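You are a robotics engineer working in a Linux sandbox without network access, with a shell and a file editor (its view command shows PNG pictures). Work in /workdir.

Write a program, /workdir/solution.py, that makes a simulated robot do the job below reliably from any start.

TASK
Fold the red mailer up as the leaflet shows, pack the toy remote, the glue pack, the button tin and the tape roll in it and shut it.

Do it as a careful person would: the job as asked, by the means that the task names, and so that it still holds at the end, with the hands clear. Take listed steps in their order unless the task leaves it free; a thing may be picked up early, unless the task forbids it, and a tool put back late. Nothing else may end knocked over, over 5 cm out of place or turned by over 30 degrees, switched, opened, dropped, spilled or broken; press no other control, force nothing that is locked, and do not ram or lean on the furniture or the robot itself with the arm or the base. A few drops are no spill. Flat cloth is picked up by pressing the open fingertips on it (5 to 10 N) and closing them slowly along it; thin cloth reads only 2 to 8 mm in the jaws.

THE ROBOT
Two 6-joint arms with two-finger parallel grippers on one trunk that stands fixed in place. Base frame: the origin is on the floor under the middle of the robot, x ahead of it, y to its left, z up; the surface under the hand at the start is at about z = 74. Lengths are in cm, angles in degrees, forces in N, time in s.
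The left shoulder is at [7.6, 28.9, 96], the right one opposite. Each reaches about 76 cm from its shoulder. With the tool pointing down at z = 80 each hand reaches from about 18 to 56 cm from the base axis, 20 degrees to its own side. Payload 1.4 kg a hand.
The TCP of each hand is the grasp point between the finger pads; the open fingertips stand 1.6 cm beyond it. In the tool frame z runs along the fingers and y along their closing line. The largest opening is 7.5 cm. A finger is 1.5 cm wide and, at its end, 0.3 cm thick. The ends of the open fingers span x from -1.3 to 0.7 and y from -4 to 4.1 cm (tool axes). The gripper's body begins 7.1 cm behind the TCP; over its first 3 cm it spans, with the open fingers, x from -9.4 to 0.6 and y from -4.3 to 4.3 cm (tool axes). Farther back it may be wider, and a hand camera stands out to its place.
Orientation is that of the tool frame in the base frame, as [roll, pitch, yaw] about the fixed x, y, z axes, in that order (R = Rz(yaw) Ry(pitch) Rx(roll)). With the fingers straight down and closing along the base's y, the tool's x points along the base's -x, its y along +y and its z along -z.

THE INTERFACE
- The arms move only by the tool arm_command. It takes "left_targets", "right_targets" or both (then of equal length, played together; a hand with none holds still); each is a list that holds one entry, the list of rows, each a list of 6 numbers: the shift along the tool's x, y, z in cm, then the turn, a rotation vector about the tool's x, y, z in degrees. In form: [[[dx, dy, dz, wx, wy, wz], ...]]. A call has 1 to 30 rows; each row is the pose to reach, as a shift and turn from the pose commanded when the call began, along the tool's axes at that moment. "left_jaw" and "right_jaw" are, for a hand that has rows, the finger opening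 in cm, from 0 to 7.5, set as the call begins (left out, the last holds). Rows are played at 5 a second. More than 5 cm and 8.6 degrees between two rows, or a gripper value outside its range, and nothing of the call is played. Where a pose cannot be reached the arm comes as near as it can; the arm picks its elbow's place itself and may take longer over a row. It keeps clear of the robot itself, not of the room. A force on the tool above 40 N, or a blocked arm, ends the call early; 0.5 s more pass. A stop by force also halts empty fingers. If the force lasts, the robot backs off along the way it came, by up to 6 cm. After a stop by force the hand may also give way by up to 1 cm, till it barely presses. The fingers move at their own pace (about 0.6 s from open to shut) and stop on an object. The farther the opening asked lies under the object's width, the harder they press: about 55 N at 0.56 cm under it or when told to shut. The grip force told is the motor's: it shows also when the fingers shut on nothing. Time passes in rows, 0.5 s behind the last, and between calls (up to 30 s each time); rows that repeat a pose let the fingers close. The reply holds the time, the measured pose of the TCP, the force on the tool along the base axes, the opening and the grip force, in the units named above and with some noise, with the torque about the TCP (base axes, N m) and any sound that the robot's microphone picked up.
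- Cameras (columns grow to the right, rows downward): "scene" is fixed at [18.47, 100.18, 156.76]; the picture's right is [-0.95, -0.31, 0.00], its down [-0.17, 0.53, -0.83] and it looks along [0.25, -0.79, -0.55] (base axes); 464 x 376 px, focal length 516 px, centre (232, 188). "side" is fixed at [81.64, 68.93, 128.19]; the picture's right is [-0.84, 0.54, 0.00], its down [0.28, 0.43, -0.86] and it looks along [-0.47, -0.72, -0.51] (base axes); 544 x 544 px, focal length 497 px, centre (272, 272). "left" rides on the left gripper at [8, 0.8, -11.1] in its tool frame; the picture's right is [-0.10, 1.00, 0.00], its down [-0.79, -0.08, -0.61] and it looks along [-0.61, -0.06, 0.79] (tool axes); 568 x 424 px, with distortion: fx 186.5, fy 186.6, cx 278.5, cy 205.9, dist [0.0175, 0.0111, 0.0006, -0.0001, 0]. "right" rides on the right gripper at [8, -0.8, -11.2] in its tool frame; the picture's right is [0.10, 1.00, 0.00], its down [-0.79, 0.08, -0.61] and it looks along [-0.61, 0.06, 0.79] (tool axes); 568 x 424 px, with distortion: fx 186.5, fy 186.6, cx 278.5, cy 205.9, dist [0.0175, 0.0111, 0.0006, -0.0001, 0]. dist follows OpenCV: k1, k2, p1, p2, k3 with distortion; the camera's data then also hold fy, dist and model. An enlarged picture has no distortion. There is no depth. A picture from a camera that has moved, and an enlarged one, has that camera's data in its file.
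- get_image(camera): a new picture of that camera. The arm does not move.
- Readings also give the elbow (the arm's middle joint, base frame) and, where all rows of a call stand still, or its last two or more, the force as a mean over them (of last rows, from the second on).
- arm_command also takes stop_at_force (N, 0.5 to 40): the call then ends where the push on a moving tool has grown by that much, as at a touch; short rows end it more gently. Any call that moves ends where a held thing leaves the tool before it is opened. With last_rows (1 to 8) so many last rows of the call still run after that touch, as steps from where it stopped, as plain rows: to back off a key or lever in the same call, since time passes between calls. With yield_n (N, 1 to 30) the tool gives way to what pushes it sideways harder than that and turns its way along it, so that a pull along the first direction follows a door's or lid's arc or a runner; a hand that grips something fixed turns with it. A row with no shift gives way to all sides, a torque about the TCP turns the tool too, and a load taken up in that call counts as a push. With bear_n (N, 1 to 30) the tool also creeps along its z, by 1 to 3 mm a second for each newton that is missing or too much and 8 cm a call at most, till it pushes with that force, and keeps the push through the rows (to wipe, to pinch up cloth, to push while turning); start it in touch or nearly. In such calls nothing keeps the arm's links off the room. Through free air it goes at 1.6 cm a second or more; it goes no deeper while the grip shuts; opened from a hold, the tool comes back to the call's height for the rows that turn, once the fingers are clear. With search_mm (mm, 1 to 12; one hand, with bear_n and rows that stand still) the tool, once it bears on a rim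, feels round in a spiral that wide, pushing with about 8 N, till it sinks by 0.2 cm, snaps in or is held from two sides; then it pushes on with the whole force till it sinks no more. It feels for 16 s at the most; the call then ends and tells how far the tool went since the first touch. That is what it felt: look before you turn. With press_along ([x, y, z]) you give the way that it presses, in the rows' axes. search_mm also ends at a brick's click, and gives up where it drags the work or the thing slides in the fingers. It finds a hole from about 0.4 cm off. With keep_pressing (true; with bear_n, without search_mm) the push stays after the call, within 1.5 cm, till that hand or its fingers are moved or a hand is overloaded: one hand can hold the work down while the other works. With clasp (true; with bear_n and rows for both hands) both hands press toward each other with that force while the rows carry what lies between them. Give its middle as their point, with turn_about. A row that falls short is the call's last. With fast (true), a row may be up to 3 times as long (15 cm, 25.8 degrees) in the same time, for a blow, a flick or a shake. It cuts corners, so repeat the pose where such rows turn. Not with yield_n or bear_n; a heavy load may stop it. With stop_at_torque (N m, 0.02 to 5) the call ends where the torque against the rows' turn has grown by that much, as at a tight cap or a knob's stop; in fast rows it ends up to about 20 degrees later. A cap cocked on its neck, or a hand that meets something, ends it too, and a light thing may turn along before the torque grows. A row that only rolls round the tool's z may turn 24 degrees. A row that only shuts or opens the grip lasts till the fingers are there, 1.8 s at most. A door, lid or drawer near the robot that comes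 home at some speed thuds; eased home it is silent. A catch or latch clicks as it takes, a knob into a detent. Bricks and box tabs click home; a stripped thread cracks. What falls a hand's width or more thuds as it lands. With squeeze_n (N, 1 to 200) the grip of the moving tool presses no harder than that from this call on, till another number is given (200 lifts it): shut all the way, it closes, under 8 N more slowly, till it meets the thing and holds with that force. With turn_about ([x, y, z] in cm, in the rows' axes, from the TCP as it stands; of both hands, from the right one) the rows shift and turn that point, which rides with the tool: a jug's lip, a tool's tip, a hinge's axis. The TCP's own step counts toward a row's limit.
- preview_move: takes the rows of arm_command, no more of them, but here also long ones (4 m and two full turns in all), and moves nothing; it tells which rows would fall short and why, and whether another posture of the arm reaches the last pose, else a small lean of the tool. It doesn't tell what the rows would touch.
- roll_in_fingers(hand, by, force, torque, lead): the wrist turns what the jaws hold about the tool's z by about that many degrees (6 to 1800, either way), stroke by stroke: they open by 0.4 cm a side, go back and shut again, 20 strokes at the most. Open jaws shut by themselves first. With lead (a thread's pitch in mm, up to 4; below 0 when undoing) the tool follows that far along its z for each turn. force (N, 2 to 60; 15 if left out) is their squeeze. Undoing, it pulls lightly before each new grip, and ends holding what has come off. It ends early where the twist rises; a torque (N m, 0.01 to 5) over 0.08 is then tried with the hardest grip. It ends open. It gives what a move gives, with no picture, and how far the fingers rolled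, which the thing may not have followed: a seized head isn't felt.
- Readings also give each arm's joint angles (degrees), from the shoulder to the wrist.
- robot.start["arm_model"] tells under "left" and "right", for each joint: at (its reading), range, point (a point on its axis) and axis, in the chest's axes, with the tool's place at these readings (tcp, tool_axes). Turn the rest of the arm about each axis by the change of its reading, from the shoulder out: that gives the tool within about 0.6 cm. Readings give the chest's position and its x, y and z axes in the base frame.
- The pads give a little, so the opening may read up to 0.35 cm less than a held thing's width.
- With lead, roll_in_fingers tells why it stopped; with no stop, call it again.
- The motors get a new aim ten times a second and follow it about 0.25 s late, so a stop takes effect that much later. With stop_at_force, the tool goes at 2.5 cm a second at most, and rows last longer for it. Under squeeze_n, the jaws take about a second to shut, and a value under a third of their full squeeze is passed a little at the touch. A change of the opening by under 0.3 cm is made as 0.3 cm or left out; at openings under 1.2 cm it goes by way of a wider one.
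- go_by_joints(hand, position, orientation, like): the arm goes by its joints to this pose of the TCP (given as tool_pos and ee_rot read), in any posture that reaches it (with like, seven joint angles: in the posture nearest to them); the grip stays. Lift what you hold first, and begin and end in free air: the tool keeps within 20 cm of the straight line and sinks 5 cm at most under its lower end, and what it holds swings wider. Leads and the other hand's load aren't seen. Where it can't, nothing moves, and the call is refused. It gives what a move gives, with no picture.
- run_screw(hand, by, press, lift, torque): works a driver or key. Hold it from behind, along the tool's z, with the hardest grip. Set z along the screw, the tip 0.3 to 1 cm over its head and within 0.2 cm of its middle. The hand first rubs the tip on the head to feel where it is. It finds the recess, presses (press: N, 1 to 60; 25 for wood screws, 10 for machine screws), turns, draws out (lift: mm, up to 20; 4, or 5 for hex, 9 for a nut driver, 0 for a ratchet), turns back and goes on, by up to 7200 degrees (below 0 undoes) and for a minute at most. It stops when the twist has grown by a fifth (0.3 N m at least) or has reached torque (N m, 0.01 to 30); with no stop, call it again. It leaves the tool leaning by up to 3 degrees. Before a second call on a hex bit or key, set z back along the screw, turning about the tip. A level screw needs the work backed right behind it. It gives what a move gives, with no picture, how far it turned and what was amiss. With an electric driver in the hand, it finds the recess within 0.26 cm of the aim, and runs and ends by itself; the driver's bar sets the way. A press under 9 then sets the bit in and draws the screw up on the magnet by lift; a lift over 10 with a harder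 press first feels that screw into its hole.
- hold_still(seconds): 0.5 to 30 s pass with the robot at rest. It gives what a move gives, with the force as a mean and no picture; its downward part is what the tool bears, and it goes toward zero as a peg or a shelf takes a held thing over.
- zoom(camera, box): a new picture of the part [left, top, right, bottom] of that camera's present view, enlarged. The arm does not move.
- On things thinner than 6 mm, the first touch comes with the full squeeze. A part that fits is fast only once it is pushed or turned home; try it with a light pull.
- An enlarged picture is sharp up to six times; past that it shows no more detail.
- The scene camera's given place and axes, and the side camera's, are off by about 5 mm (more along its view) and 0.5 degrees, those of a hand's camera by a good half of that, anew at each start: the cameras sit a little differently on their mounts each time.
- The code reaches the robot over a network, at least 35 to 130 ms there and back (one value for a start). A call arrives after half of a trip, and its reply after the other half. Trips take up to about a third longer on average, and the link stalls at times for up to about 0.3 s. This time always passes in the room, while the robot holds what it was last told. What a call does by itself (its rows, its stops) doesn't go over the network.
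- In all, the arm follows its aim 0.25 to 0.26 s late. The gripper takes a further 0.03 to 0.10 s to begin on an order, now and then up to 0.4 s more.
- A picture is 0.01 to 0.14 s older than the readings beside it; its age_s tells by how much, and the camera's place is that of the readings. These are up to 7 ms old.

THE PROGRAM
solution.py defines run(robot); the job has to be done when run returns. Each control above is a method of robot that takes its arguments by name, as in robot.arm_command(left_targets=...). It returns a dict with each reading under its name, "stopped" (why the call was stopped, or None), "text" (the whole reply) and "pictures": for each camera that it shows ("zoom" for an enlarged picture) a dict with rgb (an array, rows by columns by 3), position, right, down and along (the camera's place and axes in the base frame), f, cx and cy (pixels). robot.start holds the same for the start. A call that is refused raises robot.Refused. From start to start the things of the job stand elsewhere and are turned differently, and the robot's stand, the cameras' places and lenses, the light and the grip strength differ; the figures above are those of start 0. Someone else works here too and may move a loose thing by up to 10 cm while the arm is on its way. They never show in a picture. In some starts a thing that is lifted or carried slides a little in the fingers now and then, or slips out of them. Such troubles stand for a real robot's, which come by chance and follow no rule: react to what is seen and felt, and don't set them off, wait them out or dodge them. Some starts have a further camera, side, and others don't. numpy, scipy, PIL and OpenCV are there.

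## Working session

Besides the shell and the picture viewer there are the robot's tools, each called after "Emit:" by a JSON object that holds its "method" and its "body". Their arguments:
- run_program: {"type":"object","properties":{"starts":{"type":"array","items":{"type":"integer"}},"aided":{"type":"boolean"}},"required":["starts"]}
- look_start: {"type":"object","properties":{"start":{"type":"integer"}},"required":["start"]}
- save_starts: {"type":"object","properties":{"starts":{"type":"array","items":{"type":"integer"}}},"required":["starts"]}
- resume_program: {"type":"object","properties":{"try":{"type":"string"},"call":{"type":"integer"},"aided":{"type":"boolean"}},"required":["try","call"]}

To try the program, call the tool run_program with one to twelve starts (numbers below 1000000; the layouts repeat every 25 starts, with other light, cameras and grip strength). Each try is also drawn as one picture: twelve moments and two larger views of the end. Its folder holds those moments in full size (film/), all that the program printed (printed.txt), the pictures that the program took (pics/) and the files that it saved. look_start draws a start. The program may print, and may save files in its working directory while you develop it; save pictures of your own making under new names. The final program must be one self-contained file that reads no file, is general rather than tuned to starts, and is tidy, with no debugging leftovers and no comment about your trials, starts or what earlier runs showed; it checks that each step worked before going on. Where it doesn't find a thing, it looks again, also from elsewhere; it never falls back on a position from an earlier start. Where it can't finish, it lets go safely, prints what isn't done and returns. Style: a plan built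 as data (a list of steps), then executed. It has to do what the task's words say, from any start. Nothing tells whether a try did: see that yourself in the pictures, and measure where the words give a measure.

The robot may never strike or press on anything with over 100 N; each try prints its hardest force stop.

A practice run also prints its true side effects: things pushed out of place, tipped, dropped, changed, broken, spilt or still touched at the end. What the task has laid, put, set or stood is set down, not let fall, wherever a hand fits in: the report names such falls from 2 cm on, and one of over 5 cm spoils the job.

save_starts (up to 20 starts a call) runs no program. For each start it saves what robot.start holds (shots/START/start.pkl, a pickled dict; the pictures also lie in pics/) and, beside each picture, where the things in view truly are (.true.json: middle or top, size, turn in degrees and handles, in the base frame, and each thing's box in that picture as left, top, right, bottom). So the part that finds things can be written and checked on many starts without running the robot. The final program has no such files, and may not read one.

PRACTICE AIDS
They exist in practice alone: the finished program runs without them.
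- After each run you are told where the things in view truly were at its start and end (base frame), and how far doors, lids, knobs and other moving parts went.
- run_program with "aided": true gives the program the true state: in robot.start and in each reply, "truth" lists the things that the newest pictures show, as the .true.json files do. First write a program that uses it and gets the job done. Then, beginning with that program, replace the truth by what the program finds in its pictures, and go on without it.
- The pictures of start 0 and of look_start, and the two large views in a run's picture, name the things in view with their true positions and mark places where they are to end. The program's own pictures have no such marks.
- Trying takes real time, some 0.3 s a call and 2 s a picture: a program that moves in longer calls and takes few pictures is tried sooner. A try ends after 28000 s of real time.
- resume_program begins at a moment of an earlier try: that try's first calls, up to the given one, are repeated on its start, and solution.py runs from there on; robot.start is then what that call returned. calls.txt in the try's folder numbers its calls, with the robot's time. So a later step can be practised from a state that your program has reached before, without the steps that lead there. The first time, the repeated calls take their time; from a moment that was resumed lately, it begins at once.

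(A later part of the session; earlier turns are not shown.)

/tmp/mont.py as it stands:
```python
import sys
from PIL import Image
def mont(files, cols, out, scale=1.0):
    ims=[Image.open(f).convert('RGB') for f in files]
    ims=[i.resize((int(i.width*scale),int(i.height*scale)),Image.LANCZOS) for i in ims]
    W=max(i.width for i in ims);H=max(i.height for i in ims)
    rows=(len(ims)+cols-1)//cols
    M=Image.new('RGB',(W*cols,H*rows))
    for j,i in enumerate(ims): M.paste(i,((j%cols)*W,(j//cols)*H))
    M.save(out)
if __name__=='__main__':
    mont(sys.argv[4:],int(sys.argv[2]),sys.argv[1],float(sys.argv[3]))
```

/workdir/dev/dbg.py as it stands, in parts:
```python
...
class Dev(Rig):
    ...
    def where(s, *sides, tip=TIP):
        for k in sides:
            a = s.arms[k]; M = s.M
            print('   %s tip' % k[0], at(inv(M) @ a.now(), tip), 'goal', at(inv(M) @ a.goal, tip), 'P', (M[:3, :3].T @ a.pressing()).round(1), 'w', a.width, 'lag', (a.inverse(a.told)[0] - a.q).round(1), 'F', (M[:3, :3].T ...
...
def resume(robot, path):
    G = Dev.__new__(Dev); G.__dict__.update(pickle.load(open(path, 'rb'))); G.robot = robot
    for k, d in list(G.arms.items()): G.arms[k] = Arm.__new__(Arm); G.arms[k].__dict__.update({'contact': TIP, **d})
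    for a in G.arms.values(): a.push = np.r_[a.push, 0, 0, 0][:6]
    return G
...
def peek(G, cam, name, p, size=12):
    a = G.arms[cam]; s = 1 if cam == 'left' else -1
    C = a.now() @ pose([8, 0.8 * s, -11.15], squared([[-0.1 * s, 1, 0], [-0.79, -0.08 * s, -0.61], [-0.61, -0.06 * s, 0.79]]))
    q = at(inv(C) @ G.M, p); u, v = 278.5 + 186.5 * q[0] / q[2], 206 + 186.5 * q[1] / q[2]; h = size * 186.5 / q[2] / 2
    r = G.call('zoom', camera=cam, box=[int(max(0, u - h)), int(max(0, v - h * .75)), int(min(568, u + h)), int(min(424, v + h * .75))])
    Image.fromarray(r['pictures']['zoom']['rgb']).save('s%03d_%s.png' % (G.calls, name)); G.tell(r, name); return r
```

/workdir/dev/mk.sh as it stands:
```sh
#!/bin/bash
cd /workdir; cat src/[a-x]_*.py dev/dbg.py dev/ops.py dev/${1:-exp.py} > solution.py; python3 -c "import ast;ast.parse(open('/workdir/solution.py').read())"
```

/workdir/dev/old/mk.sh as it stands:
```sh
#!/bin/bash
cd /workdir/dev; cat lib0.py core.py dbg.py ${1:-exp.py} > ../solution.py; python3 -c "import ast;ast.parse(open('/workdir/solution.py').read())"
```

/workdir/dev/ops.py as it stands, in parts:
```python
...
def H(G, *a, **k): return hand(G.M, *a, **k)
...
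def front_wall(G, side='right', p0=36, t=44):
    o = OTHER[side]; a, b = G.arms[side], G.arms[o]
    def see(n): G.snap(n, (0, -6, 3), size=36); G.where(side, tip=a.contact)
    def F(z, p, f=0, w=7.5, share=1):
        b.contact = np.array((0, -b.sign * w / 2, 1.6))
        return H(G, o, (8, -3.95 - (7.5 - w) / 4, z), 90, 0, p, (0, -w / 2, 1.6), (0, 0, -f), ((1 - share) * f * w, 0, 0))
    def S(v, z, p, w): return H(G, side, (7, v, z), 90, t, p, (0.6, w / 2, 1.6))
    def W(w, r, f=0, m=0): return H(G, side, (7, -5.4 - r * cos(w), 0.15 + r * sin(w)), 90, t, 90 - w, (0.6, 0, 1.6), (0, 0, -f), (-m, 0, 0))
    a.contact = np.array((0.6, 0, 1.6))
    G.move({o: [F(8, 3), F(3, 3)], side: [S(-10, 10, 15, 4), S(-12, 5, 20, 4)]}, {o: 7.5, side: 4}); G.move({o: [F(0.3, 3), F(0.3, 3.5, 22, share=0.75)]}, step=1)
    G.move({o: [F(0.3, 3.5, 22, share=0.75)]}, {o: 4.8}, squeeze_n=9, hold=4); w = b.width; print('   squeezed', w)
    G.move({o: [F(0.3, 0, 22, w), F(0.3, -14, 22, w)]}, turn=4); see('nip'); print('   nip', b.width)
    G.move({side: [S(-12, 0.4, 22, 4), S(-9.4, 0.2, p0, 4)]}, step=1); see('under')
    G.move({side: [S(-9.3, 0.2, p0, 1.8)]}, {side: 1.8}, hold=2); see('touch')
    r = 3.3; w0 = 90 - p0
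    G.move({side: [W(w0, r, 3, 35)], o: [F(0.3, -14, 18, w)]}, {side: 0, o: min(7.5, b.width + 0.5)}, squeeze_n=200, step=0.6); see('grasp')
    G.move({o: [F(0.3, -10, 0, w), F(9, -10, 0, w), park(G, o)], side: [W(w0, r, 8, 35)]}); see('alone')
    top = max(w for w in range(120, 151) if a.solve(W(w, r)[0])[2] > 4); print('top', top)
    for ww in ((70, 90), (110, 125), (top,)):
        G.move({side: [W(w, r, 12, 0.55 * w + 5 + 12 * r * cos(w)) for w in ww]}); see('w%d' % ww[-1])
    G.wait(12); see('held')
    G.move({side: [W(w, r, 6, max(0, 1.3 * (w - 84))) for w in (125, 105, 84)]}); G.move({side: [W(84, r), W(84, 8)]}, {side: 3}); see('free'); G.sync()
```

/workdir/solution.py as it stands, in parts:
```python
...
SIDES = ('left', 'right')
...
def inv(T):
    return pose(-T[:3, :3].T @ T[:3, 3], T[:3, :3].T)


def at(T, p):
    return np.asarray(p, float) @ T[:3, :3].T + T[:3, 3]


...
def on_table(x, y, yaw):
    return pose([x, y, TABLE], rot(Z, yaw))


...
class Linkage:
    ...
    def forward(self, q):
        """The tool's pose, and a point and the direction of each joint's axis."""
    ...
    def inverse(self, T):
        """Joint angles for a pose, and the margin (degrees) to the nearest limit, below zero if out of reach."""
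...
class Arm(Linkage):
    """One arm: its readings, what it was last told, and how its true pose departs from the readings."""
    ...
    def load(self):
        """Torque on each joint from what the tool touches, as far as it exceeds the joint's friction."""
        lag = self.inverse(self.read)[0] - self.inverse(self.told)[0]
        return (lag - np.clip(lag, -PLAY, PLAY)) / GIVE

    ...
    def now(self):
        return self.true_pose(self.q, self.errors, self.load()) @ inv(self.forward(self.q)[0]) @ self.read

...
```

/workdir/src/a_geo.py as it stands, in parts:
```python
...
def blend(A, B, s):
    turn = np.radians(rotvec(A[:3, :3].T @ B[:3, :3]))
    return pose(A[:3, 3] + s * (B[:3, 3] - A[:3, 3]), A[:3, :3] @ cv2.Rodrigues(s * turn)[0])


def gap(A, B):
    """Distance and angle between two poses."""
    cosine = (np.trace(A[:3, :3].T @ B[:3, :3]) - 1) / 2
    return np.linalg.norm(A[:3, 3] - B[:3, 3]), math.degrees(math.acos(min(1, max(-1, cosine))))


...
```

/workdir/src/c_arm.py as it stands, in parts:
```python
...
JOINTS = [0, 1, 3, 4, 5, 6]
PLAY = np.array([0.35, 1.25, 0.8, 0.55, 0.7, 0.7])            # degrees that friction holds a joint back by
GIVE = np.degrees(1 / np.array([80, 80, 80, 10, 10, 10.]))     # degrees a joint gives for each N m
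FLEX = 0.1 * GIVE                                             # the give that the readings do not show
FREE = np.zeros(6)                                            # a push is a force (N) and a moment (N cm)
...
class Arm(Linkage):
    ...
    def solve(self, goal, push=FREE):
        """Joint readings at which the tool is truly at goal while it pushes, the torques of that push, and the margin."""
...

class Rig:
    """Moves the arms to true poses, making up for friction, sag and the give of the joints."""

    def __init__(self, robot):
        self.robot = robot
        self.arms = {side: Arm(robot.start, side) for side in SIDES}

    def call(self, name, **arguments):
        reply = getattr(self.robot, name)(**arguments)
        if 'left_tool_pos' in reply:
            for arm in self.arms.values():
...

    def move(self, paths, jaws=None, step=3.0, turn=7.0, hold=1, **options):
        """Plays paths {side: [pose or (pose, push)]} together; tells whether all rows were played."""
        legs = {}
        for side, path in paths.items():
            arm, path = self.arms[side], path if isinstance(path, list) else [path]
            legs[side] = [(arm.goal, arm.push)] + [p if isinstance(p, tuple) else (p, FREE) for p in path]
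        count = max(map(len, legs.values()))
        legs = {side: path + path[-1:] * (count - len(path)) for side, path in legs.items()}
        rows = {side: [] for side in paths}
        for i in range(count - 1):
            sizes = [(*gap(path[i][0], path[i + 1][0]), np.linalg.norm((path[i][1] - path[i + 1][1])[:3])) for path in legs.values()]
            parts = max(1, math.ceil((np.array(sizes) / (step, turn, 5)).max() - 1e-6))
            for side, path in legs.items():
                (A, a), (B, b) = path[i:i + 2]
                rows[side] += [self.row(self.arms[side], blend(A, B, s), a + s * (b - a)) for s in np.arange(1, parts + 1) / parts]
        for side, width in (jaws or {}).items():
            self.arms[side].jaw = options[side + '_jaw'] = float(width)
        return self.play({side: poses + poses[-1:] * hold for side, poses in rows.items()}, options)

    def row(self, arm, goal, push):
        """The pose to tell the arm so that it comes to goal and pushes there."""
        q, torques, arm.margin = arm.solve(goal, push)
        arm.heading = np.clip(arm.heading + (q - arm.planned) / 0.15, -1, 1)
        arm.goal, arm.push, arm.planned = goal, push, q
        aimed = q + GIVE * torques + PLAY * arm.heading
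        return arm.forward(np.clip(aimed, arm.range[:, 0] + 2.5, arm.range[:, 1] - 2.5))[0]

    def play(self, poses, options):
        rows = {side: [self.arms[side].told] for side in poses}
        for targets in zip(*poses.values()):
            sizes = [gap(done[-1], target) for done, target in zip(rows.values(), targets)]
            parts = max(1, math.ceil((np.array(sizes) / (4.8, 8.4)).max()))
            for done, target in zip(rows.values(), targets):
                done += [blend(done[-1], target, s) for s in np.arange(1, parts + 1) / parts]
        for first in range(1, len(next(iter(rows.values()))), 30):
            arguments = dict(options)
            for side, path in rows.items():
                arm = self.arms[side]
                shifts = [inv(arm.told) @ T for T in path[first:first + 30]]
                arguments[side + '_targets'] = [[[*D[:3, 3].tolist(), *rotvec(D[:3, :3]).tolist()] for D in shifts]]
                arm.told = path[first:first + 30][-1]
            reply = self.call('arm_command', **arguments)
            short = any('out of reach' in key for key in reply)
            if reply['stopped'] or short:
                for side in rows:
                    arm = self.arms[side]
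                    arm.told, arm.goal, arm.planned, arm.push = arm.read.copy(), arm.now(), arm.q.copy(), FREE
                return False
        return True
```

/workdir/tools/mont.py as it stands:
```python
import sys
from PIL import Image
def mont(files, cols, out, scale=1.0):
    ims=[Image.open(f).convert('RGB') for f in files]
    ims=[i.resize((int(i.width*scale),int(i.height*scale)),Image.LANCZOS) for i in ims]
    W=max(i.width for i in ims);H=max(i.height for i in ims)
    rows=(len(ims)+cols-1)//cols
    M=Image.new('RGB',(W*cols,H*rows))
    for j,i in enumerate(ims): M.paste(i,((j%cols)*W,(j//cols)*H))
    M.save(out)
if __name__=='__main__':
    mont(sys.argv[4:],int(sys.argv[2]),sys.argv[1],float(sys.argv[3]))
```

View /tmp/a.png

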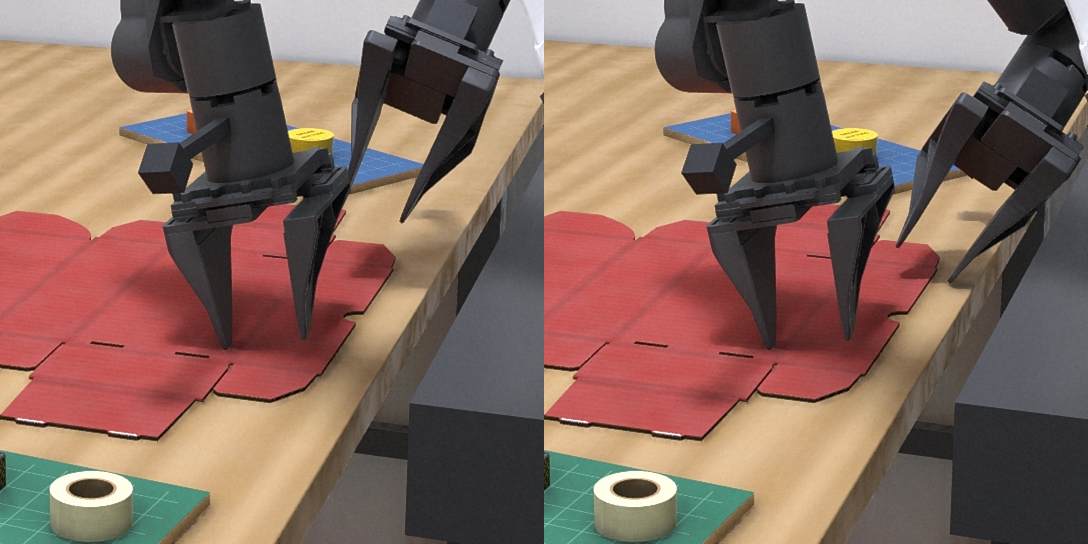

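```bash
cd /workdir; cat runs/028_start9/calls.txt | sed -n 14,26p | cut -c1-160; python3 - <<'EOF'
import pickle,sys
sys.path.insert(0,'/workdir')
from solution import *
st=pickle.load(open('shots/9/start.pkl','rb')); A={k:Arm(st,k) for k in SIDES}
d=pickle.load(open('runs/028_start9/state_front.pkl','rb'))
for i,L in enumerate(d['log']):
    print(i,*[(k[0],(A[k].inverse(L[k]['told'])[0]-L[k]['q']).round(1),L[k]['head'].round(1)) for k in SIDES])
EOF
```

```text
14 23.6 s hold_still
15 27.6 s arm_command
16 30.0 s arm_command
17 36.4 s arm_command
18 38.3 s arm_command
19 38.4 s zoom
20 40.9 s arm_command
21 41.0 s zoom
22 42.3 s arm_command
23 42.4 s zoom
24 44.3 s arm_command
25 44.4 s zoom
26 49.6 s arm_command
0 ('l', array([-0.4,  1.1, -1.3, -0.6, -1. , -0.7]), array([-1.,  1., -1., -1., -1., -1.])) ('r', array([-0.6,  1.1, -1.5, -0.2, -0.7,  0.5]), array([-1.,  1., -1., -1., -1.,  1.]))
1 ('l', array([-0.3,  3.1,  1.6, -0.9,  1.6, -0.8]), array([-0.7,  1. ,  1. , -0.9,  0.2, -1. ])) ('r', array([-0.4,  3.7,  1.4,  0.1,  1.9, -0.2]), array([-0.7,  1. ,  1. , -0.4,  0.3,  0.7]))
2 ('l', array([ 0.1, -1.4, -0.8,  0.7, -0.9,  0.4]), array([ 0.3, -1. , -1. ,  1. , -0.2,  0.6])) ('r', array([-0.4, -1.2, -1.3,  1. , -0.5, -0.7]), array([-1. , -1. , -1. ,  1. , -1. , -0.8]))
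3 ('l', array([-0.3,  1.1, -1.1,  0.7, -0.8, -0.9]), array([-1.,  1., -1.,  1., -1., -1.])) ('r', array([-0.4,  1.4, -1.2,  0.8,  0.4,  0.7]), array([-1. ,  1. , -1. ,  1. ,  0.5,  1. ]))
4 ('l', array([-0.2,  2.9,  1.9, -0.9,  1.5, -1. ]), array([-0.7,  1. ,  1. , -0.8,  0.2, -0.9])) ('r', array([-0.3,  3.3,  1.8, -0.3,  2.4,  0. ]), array([-0.7,  1. ,  1. , -0.5,  1. ,  0.7]))
5 ('l', array([ 0.1, -1.4, -0.8,  0.7, -0.8,  0.3]), array([ 0.3, -1. , -1. ,  1. , -0.2,  0.6])) ('r', array([-0.2, -1.4, -1. ,  1. , -0.7, -0.9]), array([-0.9, -1. , -1. ,  1. , -1. , -0.9]))
6 ('l', array([-0.5,  0.8, -0.6,  0.6, -0.9, -1.2]), array([-1.,  1., -1.,  1., -1., -1.])) ('r', array([-0. ,  0.9, -0.5,  0.6,  0.6,  0.6]), array([-0.3,  1. , -1. ,  1. ,  0.6,  1. ]))
7 ('l', array([-0.4,  3. ,  1.7, -0.7,  1.6, -1.2]), array([-0.6,  1. ,  1. , -0.7,  0.2, -0.9])) ('r', array([-0.1,  3.2,  1.8, -0.2,  2.3,  0. ]), array([ 0. ,  1. ,  1. , -0.5,  1. ,  0.7]))
8 ('l', array([ 0.2, -1.4, -0.7,  0.5, -0.7,  0.5]), array([ 0.3, -1. , -1. ,  1. , -0.2,  0.6])) ('r', array([-0.2, -1.6, -0.6,  0.5, -0.6, -0.8]), array([-0.9, -1. , -1. ,  1. , -1. , -0.8]))
9 ('l', array([ 0.1, -0.9, -1.1,  0.8, -1. , -0.4]), array([-1., -1., -1.,  1., -1., -1.])) ('r', array([-0.2, -1.5, -0.5,  0.4, -0.6, -0.7]), array([-0.9, -1. , -1. ,  1. , -1. , -0.8]))
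10 ('l', array([ 0.1, -0.9, -1. ,  0.5, -0.9, -0.1]), array([-1., -1., -1.,  1., -1., -1.])) ('r', array([-0.2, -1.5, -0.5,  0.4, -0.6, -0.7]), array([-0.9, -1. , -1. ,  1. , -1. , -0.8]))
11 ('l', array([ 0.3,  0.9,  0.3, -0.9,  0.8, -0.4]), array([ 1. ,  1. ,  1. , -1. ,  1. ,  0.1])) ('r', array([ 0. ,  0.2,  0.5, -1.4,  0.7,  0.1]), array([ 1.,  1.,  1., -1.,  1.,  1.]))
12 ('l', array([ 0.1,  5.8,  3.5, -3.3, -6.3,  0.3]), array([ 1. ,  1. ,  1. , -1. , -0.7,  1. ])) ('r', array([ 0. ,  0.2,  0.5, -0.7,  0.6,  0.1]), array([ 1.,  1.,  1., -1.,  1.,  1.]))
13 ('l', array([ 0. ,  5.8,  3.5, -3.2, -6.5,  0.3]), array([ 1. ,  1. ,  1. , -1. , -0.7,  1. ])) ('r', array([ 0. ,  0.2,  0.4, -0.7,  0.6,  0.1]), array([ 1.,  1.,  1., -1.,  1.,  1.]))
14 ('l', array([-0.3,  5.7,  2.2, -6.3, -4.9, -2.2]), array([-1.,  1., -1.,  1., -1., -1.])) ('r', array([ 0. ,  0.2,  0.4, -0.7,  0.6,  0.1]), array([ 1.,  1.,  1., -1.,  1.,  1.]))
15 ('l', array([-0.3,  5.6,  2.2, -6.3, -4.8, -1.9]), array([-1.,  1., -1.,  1., -1., -1.])) ('r', array([ 0.2,  2.9, -3.4, -1.1,  5.8, -2.6]), array([ 1.,  1.,  1., -1.,  1., -1.]))
16 ('l', array([-0.2,  5.7,  2.2, -6.2, -4.7, -1.9]), array([-1.,  1., -1.,  1., -1., -1.])) ('r', array([-0.1,  1.4, -0.8, -0.8,  2.3,  0. ]), array([ 1.,  1.,  1., -1.,  1.,  1.]))
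17 ('l', array([-0.2,  4. ,  1.8, -5.3, -3.6, -1.5]), array([-1. ,  0.4, -1. ,  1. , -0.7, -0.8])) ('r', array([-0. , -1.2, -0.7,  1.2, -0.2, -0.1]), array([-1., -1., -1.,  1., -1., -1.]))
18 ('l', array([-0.4, -1.2,  0.6, -0.4, -1. ,  0.7]), array([-1., -1.,  1., -1., -1.,  1.])) ('r', array([-0. ,  1. ,  0.6,  4.8, -0.1,  1.1]), array([-1. , -0.2, -0.5,  1. , -1. , -0.5]))
19 ('l', array([-0.4, -1.1,  0.4, -0.3, -1. ,  0.2]), array([-1., -1.,  1., -1., -1.,  1.])) ('r', array([-0.5,  1.4, -0.2,  2.7,  1.5, -0.7]), array([-1.,  1., -1.,  1., -1., -1.]))
20 ('l', array([-0.4, -1.1,  0.4, -0.3, -1. ,  0.2]), array([-1., -1.,  1., -1., -1.,  1.])) ('r', array([-0.4,  2.7, -0.2, -0.2,  2.4, -1.9]), array([-1.,  1., -1.,  1., -1., -1.]))
21 ('l', array([-0.4, -1.1,  0.4, -0.3, -1. ,  0.2]), array([-1., -1.,  1., -1., -1.,  1.])) ('r', array([-0.2,  2.5,  0.2, -5.7,  3.1, -2.5]), array([-1.,  1., -1.,  1., -1., -1.]))
22 ('l', array([-0.3, -1. ,  0.2, -0.2, -0.9,  0.2]), array([-1., -1.,  1., -1., -1.,  1.])) ('r', array([-0.2,  2.4,  0.4, -5.9,  3.3, -2.3]), array([-1.,  1., -1.,  1., -1., -1.]))
23 ('l', array([-0.3, -0.9,  0.2, -0.2, -0.9,  0.2]), array([-1., -1.,  1., -1., -1.,  1.])) ('r', array([ 0.4, -1. ,  0.6, -1.5,  1.1,  0.5]), array([ 1., -1.,  1., -1.,  1.,  1.]))
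24 ('l', array([-0.3, -0.9,  0.2, -0.2, -0.9,  0.2]), array([-1., -1.,  1., -1., -1.,  1.])) ('r', array([ 0.8, -0.8, -0.5,  0.7, -0.2,  0.7]), array([ 1., -1., -1.,  1.,  1.,  1.]))
25 ('l', array([-0.3, -0.9,  0.2, -0.2, -0.9,  0.2]), array([-1., -1.,  1., -1., -1.,  1.])) ('r', array([ 0.8, -0.7, -0.5,  0.4, -0.2,  0.7]), array([ 1., -1., -1.,  1.,  1.,  1.]))
```

```bash
cd /workdir; python3 - <<'EOF'
s=open('src/c_arm.py').read()
old=s[s.index("    def move(self, paths"):s.index("    def row(self")]
new='''    def move(self, paths, jaws=None, step=3.0, turn=7.0, hold=0, **options):
        """Plays paths {side: [pose or (pose, push)]} together and eases into their ends; tells whether all rows were played."""
        legs = {}
        for side, path in paths.items():
            arm, path = self.arms[side], path if isinstance(path, list) else [path]
            legs[side] = [(arm.goal, arm.push)] + [p if isinstance(p, tuple) else (p, FREE) for p in path]
            if not arm.push.any():
                arm.planned = arm.q
        count = max(map(len, legs.values()))
        legs = {side: path + path[-1:] * (count - len(path)) for side, path in legs.items()}
        rows = {side: [] for side in paths}
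        for i in range(count - 1):
            sizes = np.array([(*gap(path[i][0], path[i + 1][0]), np.linalg.norm((path[i][1] - path[i + 1][1])[:3]))
                              for path in legs.values()])
            parts = max(1, math.ceil((sizes / (step, turn, 5)).max() - 1e-6))
            shares = list(np.arange(1, parts + 1) / parts)
            if i == count - 2 and (sizes[:, :2] / parts > (0.7, 2.5)).any():
                shares[-1:] = 1 - 0.4 / parts, 1 - 0.1 / parts, 1
            for side, path in legs.items():
                (A, a), (B, b) = path[i:i + 2]
                rows[side] += [self.row(self.arms[side], blend(A, B, s), a + s * (b - a)) for s in shares]
        for side, width in (jaws or {}).items():
            self.arms[side].jaw = options[side + '_jaw'] = float(width)
        return self.play({side: poses + poses[-1:] * hold for side, poses in rows.items()}, options)

'''
s=s.replace(old,new)
s=s.replace("aimed = q + GIVE * torques + PLAY * arm.heading","aimed = q + GIVE * torques + PLAY * arm.heading + SAG")
s=s.replace("PLAY = np.array([0.35, 1.25, 0.8, 0.55, 0.7, 0.7])            # degrees that friction holds a joint back by","PLAY = np.array([0.33, 1.18, 0.8, 0.65, 0.75, 0.65])          # degrees that friction holds a joint back by\nSAG = np.array([0, -0.2, -0.15, 0, 0, 0])                     # degrees that it trails by at rest")
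open('src/c_arm.py','w').write(s)
s=open('dev/ops.py').read()
s=s.replace("""squeeze_n=9, hold=4); w = b.width; print('   squeezed', w)
    G.move({o: [F(0.3, 0, 22, w), F(0.3, -14, 22, w)]}, turn=4); see('nip'); print('   nip', b.width)""","""squeeze_n=12, hold=2); w = b.width; print('   squeezed', w); G.where(o, tip=b.contact)
    G.move({o: [F(0.3, 3.5 - 3.5 * s, 22, w, 0.75 + 0.25 * s) for s in np.linspace(0.1, 1, 10)] + [F(0.3, -14, 22, w)]}, turn=4); see('nip'); print('   nip', b.width); G.where(o, tip=b.contact)""")
s=s.replace("S(-12, 0.4, 22, 4), S(-9.4, 0.2, p0, 4)","S(-12, 1.0, 25, 4), S(-9.6, 0.55, p0, 4)").replace("S(-9.3, 0.2, p0, 1.8)","S(-9.4, 0.5, p0, 1.6)").replace("{side: 1.8}","{side: 1.6}").replace("r = 3.3;","r = 3.7;")
open('dev/ops.py','w').write(s)
EOF
bash dev/mk.sh; python3 dev/dry.py 9 39 2.5 -90 | grep -E "IK|ARMS|Error|top"
```

```text
top 140
```

Emit:
{"method": "resume_program", "body": {"try": "025_start9", "call": 14, "aided": true}}

```text
start 9: the program ran to its end; ended at 78 s after 25 calls; force stops 0; side effects: none; picture: runs/029_start9/film.png
truly, at the start (base frame, cm): red mailer middle [42.2, 4.6, 74.1], turned -92.0 degrees; toy remote middle [46.3, 36.3, 75.7], turned -5.0 degrees; red mailer inside top [42.6, 4.6, 74.3], turned -92.0 degrees; glue pack middle [49.2, -38.2, 75.8], turned -130.0 degrees; button tin middle [39.8, -32.4, 75.8], turned -122.0 degrees; tape roll middle [33.4, 37.8, 75.7], turned 83.0 degrees; red mailer right front ear middle [33.6, -8.0, 74.1], turned to -0.0 degrees (shut 90.0, open 0.0); red mailer right wall top middle [41.7, -12.4, 74.1], turned to 0.0 degrees (shut 90.0, open 0.0); red mailer right outer wall middle [41.8, -9.2, 74.1], turned to -0.0 degrees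 (shut 90.0, open 0.0); red mailer right inner wall middle [41.5, -15.6, 74.1], turned to 0.0 degrees (shut 90.0, open 0.0); red mailer left front ear middle [34.5, 17.7, 74.1], turned to -0.0 degrees (shut 90.0, open 0.0); red mailer front wall middle [34.0, 4.9, 74.1], turned to -0.0 degrees (shut 90.0, open 0.0); red mailer right back ear middle [50.0, -8.6, 74.1], turned to 0.0 degrees (shut 90.0, open 0.0); red mailer left outer wall middle [42.7, 18.3, 74.1], turned to -0.0 degrees (shut 90.0, open 0.0); red mailer left wall top middle [42.8, 21.6, 74.1], turned to 0.0 degrees (shut 90.0, open 0.0); red mailer left inner wall middle [42.9, 24.7, 74.1], turned to 0.0 degrees (shut 90.0, open 0.0)
truly, at the end (base frame, cm): red mailer middle [44.4, 5.2, 74.2], turned -69.0 degrees; toy remote middle [46.3, 36.3, 75.7], turned -5.0 degrees; red mailer inside top [44.8, 5.4, 74.3], turned -69.0 degrees; glue pack middle [49.2, -38.2, 75.8], turned -130.0 degrees; button tin middle [39.8, -32.4, 75.8], turned -122.0 degrees; tape roll middle [33.4, 37.8, 75.7], turned 83.0 degrees; red mailer front wall middle [36.7, 2.2, 74.3], turned to 2.4 degrees (shut 90.0, open 0.0); red mailer right front ear middle [41.5, -9.7, 74.3], turned to -0.0 degrees (shut 90.0, open 0.0); red mailer left inner wall middle [37.0, 24.0, 74.2], turned to -0.0 degrees (shut 90.0, open 0.0); red mailer left wall top middle [38.2, 21.0, 74.2], turned to -0.0 degrees (shut 90.0, open 0.0); red mailer left outer wall middle [39.4, 18.0, 74.2], turned to 0.0 degrees (shut 90.0, open 0.0); red mailer right outer wall middle [49.4, -7.6, 74.2], turned to 0.0 degrees (shut 90.0, open 0.0); goods board middle [42.3, 36.8, 74.4], turned -97.0 degrees; red mailer left back ear middle [47.3, 20.2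, 74.2], turned to 0.0 degrees (shut 90.0, open 0.0); red mailer right wall top middle [50.6, -10.6, 74.2], turned to 0.0 degrees (shut 90.0, open 0.0); red mailer left front ear middle [32.1, 14.2, 74.3], turned to 0.0 degrees (shut 90.0, open 0.0)
truly, parts that move: red mailer right front ear turns from 90 (shut) to 0 (open) degrees: -0 at the start, -0 to -0 on the way, -0 at the end; red mailer right wall top turns from 90 (shut) to 0 (open) degrees: 0 at the start, 0 to 0 on the way, 0 at the end; red mailer right outer wall turns from 90 (shut) to 0 (open) degrees: -0 at the start, -0 to 0.1 on the way, 0 at the end; red mailer right inner wall turns from 90 (shut) to 0 (open) degrees: 0 at the start, 0 to 0 on the way, 0 at the end; red mailer left front ear turns from 90 (shut) to 0 (open) degrees: -0 at the start, -0 to -0 on the way, 0 at the end; red mailer front wall turns from 90 (shut) to 0 (open) degrees: -0 at the start, -0 to 3.3 on the way, 2.4 at the end; red mailer right back ear turns from 90 (shut) to 0 (open) degrees: 0 at the start, 0 to 0 on the way, 0 at the end; red mailer left outer wall turns from 90 (shut) to 0 (open) degrees: -0 at the start, -0 to 0.3 on the way, 0 at the end
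   squeezed 6.52
   l tip [-8.07 -4.35  0.21] goal [-8.   -3.95  0.3 ] P [ -0.1   2.  -21.6] w 6.52 lag [ 0.1  5.6  3.5 -2.9 -6.3  0.5] F [-1.4  0.6 26.9]
  [19 nip] front=3 (38.8, 2.4, 74.2, -90.0, 0)
   r tip [  7.12 -10.36   5.32] goal [  7.   -10.12   5.68] P [ 3.3 -2.   5.4] w 4.0 lag [ 0.1  0.4  0.5 -0.7  0.5  0.2] F [0.8 1.3 2.5]
   nip 4.93
   l tip [-8.09 -4.23  0.14] goal [-8.  -4.2  0.3] P [  0.1   0.1 -22.7] w 4.93 lag [-0.4  5.4  2.2 -6.9 -3.8 -1.9] F [-0.8 -1.1 21.8]
  [21 under] front=3 (38.8, 2.4, 74.2, -90.0, 0)
   r tip [  7.86 -10.97   0.62] goal [ 7.   -7.98  1.73] P [-11.   13.  -15.8] w 4.0 lag [-0.1  2.2 -2.4 -2.4  4.2 -2. ] F [ 11.8 -10.3  23. ]
  [23 touch] front=1 (39.2, 2.7, 74.2, -88.0, 0)
   r tip [  7.82 -10.32   0.08] goal [ 7.   -8.75  0.97] P [-5.8  6.8 -7.8] w 1.62 lag [ 0.1  1.2 -1.1 -1.9  2.   0.1] F [ 4.1 -2.6 10.4]
  [25 grasp] front=3 (39.6, 2.9, 74.2, -86.0, 0)
   r tip [ 8.18 -9.26  1.17] goal [ 7.   -7.57  3.14] P [-0.3  0.2 -1.6] w 0.0 lag [-0.3 -1.2 -0.8  1.9 -0.7 -0.1] F [-1.  -2.2 -5.7]
  [27 alone] front=2 (39.6, 2.9, 74.2, -86.0, 0)
   r tip [  9.48 -10.64  -0.37] goal [ 7.   -7.57  3.14] P [ 1.  -0.8 -0.7] w 0.0 lag [0.  1.  0.4 2.6 0.  0.9] F [-1.1 -1.4  5.6]
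top 140
  [29 w90] front=2 (39.7, 2.9, 74.2, -86.0, 0)
   r tip [ 11.16 -10.27  -0.15] goal [ 7.   -5.4   3.85] P [ 0.  -0.   0.5] w 0.0 lag [-0.3  0.7 -0.5  0.5 -0.8 -0.2] F [ 0.3 -4.6  1. ]
  [31 w125] front=2 (43.9, 4.7, 74.2, -71.0, 0)
   r tip [ 8.81 -3.94  0.08] goal [ 7.   -3.28  3.18] P [ 0.3  0.2 -2.8] w 0.0 lag [-0.4  1.8 -0.1 -0.9  1.1 -1. ] F [ 0.2 -5.5  4.5]
  [33 w140] front=2 (44.4, 5.2, 74.2, -69.0, 0)
   r tip [ 8.23 -3.11  0.17] goal [ 7.   -2.57  2.53] P [-0.1  0.4 -5.7] w 0.0 lag [-0.4  2.6 -0.2 -4.1  2.4 -1.9] F [ 1.3 -7.1  8.5]
  [35 held] front=2 (44.4, 5.2, 74.2, -69.0, 0)
   r tip [ 8.24 -3.12  0.17] goal [ 7.   -2.57  2.53] P [-0.3  0.1 -6.2] w 0.0 lag [-0.3  2.3  0.1 -4.5  2.7 -1.7] F [ 1.2 -7.5  8.1]
  [38 free] front=2 (44.4, 5.2, 74.2, -69.0, 0)
   r tip [ 7.22 -5.88  8.16] goal [ 7.   -6.24  8.11] P [-1.  -0.3 -0.6] w 2.99 lag [ 0.6 -1.4 -0.7  0.6  0.1  0.8] F [ 1.   1.5 -2.5]
== mark front call 39
```

```bash
cd /workdir/runs/029_start9; python3 ../../tools/mont.py /tmp/a.png 2 1 s021* s023*; sed -n 15,24p calls.txt | cut -c1-200 
```

```text
15 27.8 s arm_command
16 30.1 s arm_command
17 36.0 s arm_command
18 40.3 s arm_command
19 40.4 s zoom
20 42.7 s arm_command
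21 42.8 s zoom
22 44.5 s arm_command
23 44.6 s zoom
24 46.4 s arm_command
```

View /tmp/a.png

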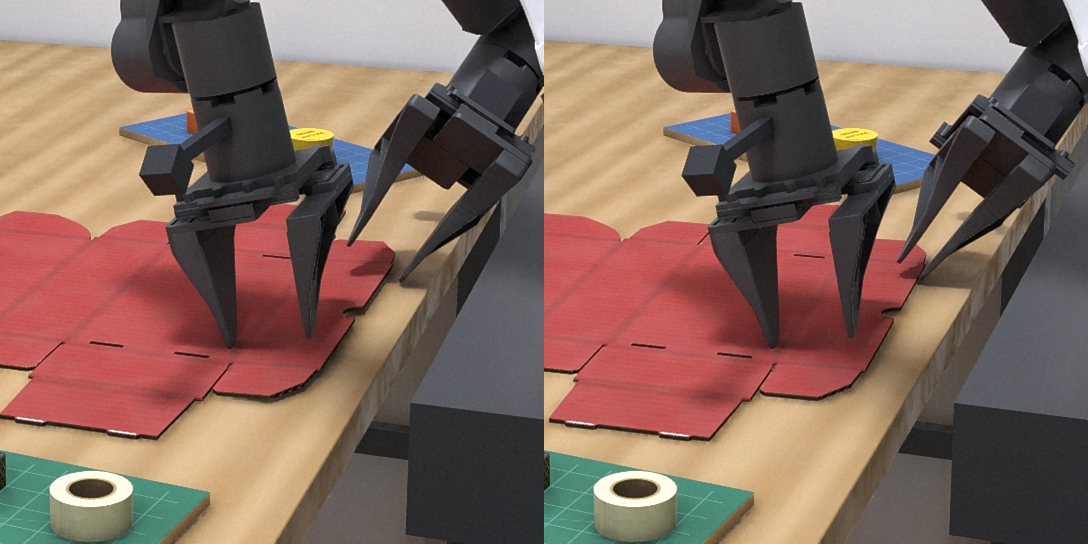

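```bash
cd /workdir; python3 - <<'EOF'
import pickle,sys
sys.path.insert(0,'/workdir')
from solution import *
st=pickle.load(open('shots/9/start.pkl','rb')); A={k:Arm(st,k) for k in SIDES}
M=on_table(39,2.5,-90)
for run in ('028','029'):
  d=pickle.load(open('runs/%s_start9/state_front.pkl'%run,'rb'))
  for i in (11,12,13,14):
    L=d['log'][i]['left']; a=A['left']; a.errors=d['arms']['left']['errors']; a.q=L['q']; a.told=L['told']; a.read=a.forward(a.q)[0]
    T=inv(M)@a.now(); w=7.5 if i<13 else 6.7
    print(run,i,at(T,(0,w/2,1.6)),at(T,(0,-w/2,1.6)),'z axis',np.degrees(T[:3,2]).round(1),'y axis',np.degrees(T[:3,1]).round(1))
print(d['arms']['left']['errors'],d['arms']['right']['errors'])
EOF
```

```text
028 11 [-8.44 -4.51  2.61] [ -8.38 -12.01   2.34] z axis [ -0.8   2.  -57.3] y axis [-0.4 57.3  2. ]
028 12 [-8.36 -4.57  0.13] [ -8.32 -12.07  -0.15] z axis [ -1.    2.2 -57.2] y axis [-0.3 57.3  2.2]
028 13 [-8.32 -4.92  0.14] [ -8.3  -11.62  -0.14] z axis [ -1.1   2.4 -57.2] y axis [-0.2 57.2  2.4]
028 14 [-8.35 -3.87  0.13] [ -8.33 -10.39   1.69] z axis [ -1.3 -13.3 -55.7] y axis [ -0.2  55.7 -13.3]
029 11 [-7.93 -4.1   3.11] [ -7.89 -11.59   2.71] z axis [  0.2   3.  -57.2] y axis [-0.3 57.2  3. ]
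029 12 [-8.16 -4.38  0.19] [ -8.17 -11.87  -0.13] z axis [ -0.5   2.4 -57.2] y axis [ 0.1 57.2  2.4]
029 13 [-8.09 -4.7   0.19] [ -8.11 -11.39  -0.12] z axis [ -0.5   2.7 -57.2] y axis [ 0.1 57.2  2.7]
029 14 [-8.11 -4.09  0.09] [ -8.12 -10.58   1.76] z axis [ -0.7 -14.2 -55.5] y axis [  0.1  55.5 -14.2]
[-0.19 -1.12  1.56 -0.46 -0.25  1.31 -0.    0.14 -0.1   0.69  2.42 -0.01  0.11 -0.03  0.21 -0.1   0.17 -0.85  0.78 -0.21  0.45 -0.16 -1.83 -0.09] [ 0.03 -0.67  0.61  0.14  0.8  -1.54 -0.    0.09 -0.06  0.74  0.84  0.01 -0.25 -0.12  0.04 -0.09 -0.28 -1.52  0.44  0.74  0.21  0.21 -1.28 -0.21]
```

```bash
cd /workdir; python3 - <<'EOF'
s=open('src/c_arm.py').read()
old=s[s.index("        return self.play({side: poses + poses[-1:] * hold"):s.index("    def play(self")]
new='''        return self.play({side: self.arms[side].orders(aims + aims[-1:] * hold) for side, aims in rows.items()}, options)

    def row(self, arm, goal, push):
        """The joint readings to aim at so that the arm comes to goal and pushes there, and those it will then have."""
        q, torques, arm.margin = arm.solve(goal, push)
        arm.heading = np.clip(arm.heading + (q - arm.planned) / 0.15, -1, 1)
        arm.goal, arm.push, arm.planned = goal, push, q
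        return q + GIVE * torques + PLAY * arm.heading + SAG, q

'''
s=s.replace(old,new)
s=s.replace('''

class Rig:''','''
    def orders(self, aims):
        """The poses to tell for a run of aims, with the slow wrist joints led ahead."""
        aimed, q = np.array(aims).transpose(1, 0, 2)
        aimed = aimed + LEAD * np.diff(q, axis=0, append=q[-1:])
        return [self.forward(row)[0] for row in np.clip(aimed, self.range[:, 0] + 2.5, self.range[:, 1] - 2.5)]


class Rig:''')
s=s.replace("GIVE = np.degrees","LEAD = np.array([0, 0, 0, 0.45, 0.45, 0.45])                  # rows by which a joint follows later than the shoulder\nGIVE = np.degrees",1)
open('src/c_arm.py','w').write(s)
s=open('dev/ops.py').read()
old=s[s.index("    G.move({o: [F(8, 3), F(3, 3)]"):s.index("    r = 3.7;")]
new='''    G.move({o: [F(8, 3), F(3, 3)], side: [S(-10, 10, 15, 4), S(-12, 5, 30, 4)]}, {o: 7.5, side: 4}, squeeze_n=200); G.move({o: [F(0.3, 3), F(0.3, 3.5, 18, share=0.75)]}, step=1)
    w = 6.2; G.move({o: [F(0.3, 3.5, 18, w, share=0.75)]}, {o: w}, hold=2); print('   squeezed', b.width); G.where(o, tip=b.contact)
    G.move({o: [F(0.3, 0, 18, w), F(0.3, -15, 18, w)]}, turn=3); see('nip'); print('   nip', b.width); G.where(o, tip=b.contact)
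    if G.ang['front'] < 14: return
    G.move({side: [S(-12, 1.0, 30, 4), S(-9.6, 0.6, 30, 4)]}, step=0.7); see('under')
    G.move({side: [S(-9.4, 0.5, p0, 1.6)]}, {side: 1.6}, hold=1); see('touch')
'''
s=s.replace(old,new).replace("-3.95 - (7.5 - w) / 4","-4.0 - (7.5 - w) / 2")
open('dev/ops.py','w').write(s)
EOF
bash dev/mk.sh; python3 dev/dry.py 9 39 2.5 -90 | grep -E "IK|ARMS|Error|top"
```

```text
  ARMS call 15 gap 2.6 row 15
top 140
```

Emit:
{"method": "resume_program", "body": {"try": "025_start9", "call": 14, "aided": true}}

```text
start 9: the program ran to its end; ended at 35 s after 6 calls; force stops 0; side effects: mailer is still touched; picture: runs/030_start9/film.png
truly, at the start (base frame, cm): red mailer middle [42.2, 4.6, 74.1], turned -92.0 degrees; toy remote middle [46.3, 36.3, 75.7], turned -5.0 degrees; red mailer inside top [42.6, 4.6, 74.3], turned -92.0 degrees; glue pack middle [49.2, -38.2, 75.8], turned -130.0 degrees; button tin middle [39.8, -32.4, 75.8], turned -122.0 degrees; tape roll middle [33.4, 37.8, 75.7], turned 83.0 degrees; red mailer right front ear middle [33.6, -8.0, 74.1], turned to -0.0 degrees (shut 90.0, open 0.0); red mailer right wall top middle [41.7, -12.4, 74.1], turned to 0.0 degrees (shut 90.0, open 0.0); red mailer right outer wall middle [41.8, -9.2, 74.1], turned to -0.0 degrees (shut 90.0, open 0.0); red mailer right inner wall middle [41.5, -15.6, 74.1], turned to 0.0 degrees (shut 90.0, open 0.0); red mailer left front ear middle [34.5, 17.7, 74.1], turned to -0.0 degrees (shut 90.0, open 0.0); red mailer front wall middle [34.0, 4.9, 74.1], turned to -0.0 degrees (shut 90.0, open 0.0); red mailer right back ear middle [50.0, -8.6, 74.1], turned to 0.0 degrees (shut 90.0, open 0.0); red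 mailer left outer wall middle [42.7, 18.3, 74.1], turned to -0.0 degrees (shut 90.0, open 0.0); red mailer left wall top middle [42.8, 21.6, 74.1], turned to 0.0 degrees (shut 90.0, open 0.0); red mailer left inner wall middle [42.9, 24.7, 74.1], turned to 0.0 degrees (shut 90.0, open 0.0)
truly, at the end (base frame, cm): red mailer middle [38.8, 2.5, 74.1], turned -90.0 degrees; toy remote middle [46.3, 36.3, 75.7], turned -5.0 degrees; red mailer inside top [39.2, 2.5, 74.3], turned -90.0 degrees; glue pack middle [49.2, -38.2, 75.8], turned -130.0 degrees; button tin middle [39.8, -32.4, 75.8], turned -122.0 degrees; tape roll middle [33.4, 37.8, 75.7], turned 83.0 degrees; red mailer left front ear middle [30.6, 15.4, 74.2], turned to 0.0 degrees (shut 90.0, open 0.0); red mailer front wall middle [30.5, 2.5, 74.2], turned to 0.1 degrees (shut 90.0, open 0.0); red mailer right front ear middle [30.6, -10.3, 74.2], turned to 0.0 degrees (shut 90.0, open 0.0); red mailer left outer wall middle [38.8, 16.3, 74.2], turned to 0.0 degrees (shut 90.0, open 0.0); red mailer left wall top middle [38.8, 19.5, 74.2], turned to 0.0 degrees (shut 90.0, open 0.0); red mailer right outer wall middle [38.7, -11.2, 74.2], turned to 0.1 degrees (shut 90.0, open 0.0); red mailer left inner wall middle [38.8, 22.7, 74.2], turned to 0.0 degrees (shut 90.0, open 0.0); red mailer right wall top middle [38.7, -14.5, 74.2], turned to 0.0 degrees (shut 90.0, open 0.0); red mailer left back ear middle [47.0, 15.4, 74.2], turned to 0.0 degrees (shut 90.0, open 0.0); red mailer right inner wall middle [38.7, -17.7, 74.2], turned to 0.0 degrees (shut 90.0, open 0.0)
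truly, parts that move: red mailer right front ear turns from 90 (shut) to 0 (open) degrees: -0 at the start, -0 to -0 on the way, 0 at the end; red mailer right wall top turns from 90 (shut) to 0 (open) degrees: 0 at the start, 0 to 0 on the way, 0 at the end; red mailer right outer wall turns from 90 (shut) to 0 (open) degrees: -0 at the start, -0 to 0.1 on the way, 0.1 at the end; red mailer right inner wall turns from 90 (shut) to 0 (open) degrees: 0 at the start, 0 to 0 on the way, 0 at the end; red mailer left front ear turns from 90 (shut) to 0 (open) degrees: -0 at the start, -0 to -0 on the way, 0 at the end; red mailer front wall turns from 90 (shut) to 0 (open) degrees: -0 at the start, -0 to 0.1 on the way, 0.1 at the end; red mailer right back ear turns from 90 (shut) to 0 (open) degrees: 0 at the start, 0 to 0 on the way, 0 at the end; red mailer left outer wall turns from 90 (shut) to 0 (open) degrees: -0 at the start, -0 to -0 on the way, 0 at the end
   squeezed 6.37
   l tip [-8.1  -4.93  0.22] goal [-8.   -4.65  0.3 ] P [  0.2   1.3 -17.2] w 6.37 lag [ 0.3  4.2  2.9 -2.4 -4.4  0.6] F [ 0.4  3.6 20.5]
  [19 nip]  (38.8, 2.5, 74.1, -90.0, 0)
   r tip [  7.23 -10.47   5.61] goal [  7.   -10.27   6.  ] P [ 0.1 -0.1  0.4] w 4.0 lag [ 0.2  0.4  0.5 -0.5  0.4 -0.7] F [0.3 1.1 2.8]
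   nip 6.19
   l tip [-8.3  -4.78  0.25] goal [-8.   -4.65  0.3 ] P [  0.   -0.  -19.6] w 6.19 lag [-0.7  4.8  1.4 -6.3 -3.9 -2.4] F [-0.2 -3.  19.4]
== mark front call 20
```

```bash
cd /workdir; cat > dev/exp.py <<'EOF'
def run(robot):
    G = resume(robot, '/workdir/runs/025_start9/state_drag.pkl'); side = 'left'; a = G.arms[side]
    G.move({'right': [H(G, 'right', (16, -10, 10), 90, 20, 0), H(G, 'right', (13, -10, 3), 90, 35, 0)]}, {'right': 7.5})
    def see(n): peek(G, 'right', n, (-8, -8, 1), 12); G.where(side, tip=a.contact); print('      outer', at(inv(G.M) @ a.now(), (0, -a.width / 2, 1.6)))
    def F(z, p, f=0, w=7.5, share=1):
        a.contact = np.array((0, -a.sign * w / 2, 1.6))
        return H(G, side, (8, -4.0 - (7.5 - w) / 2, z), 90, 0, p, (0, -w / 2, 1.6), (0, 0, -f), ((1 - share) * f * w, 0, 0))
    G.move({side: [F(8, 3), F(3, 3)]}, {side: 7.5}, squeeze_n=200); G.move({side: [F(0.3, 3), F(0.3, 3.5, 18, share=0.75)]}, step=1); see('down')
    w = 6.2; G.move({side: [F(0.3, 3.5, 18, w, share=0.75)]}, {side: w}, hold=2); see('squeezed')
    for p, sh in ((3.5, .9), (3, 1), (2, 1), (0, 1), (-5, 1)):
        G.move({side: [F(0.3, p, 18, w, sh)]}); see('p%d' % p)
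EOF
bash dev/mk.sh; python3 dev/dry.py 9 39 2.5 -90 | grep -E "IK|ARMS|Error|top"
```

```text
(no output)
```

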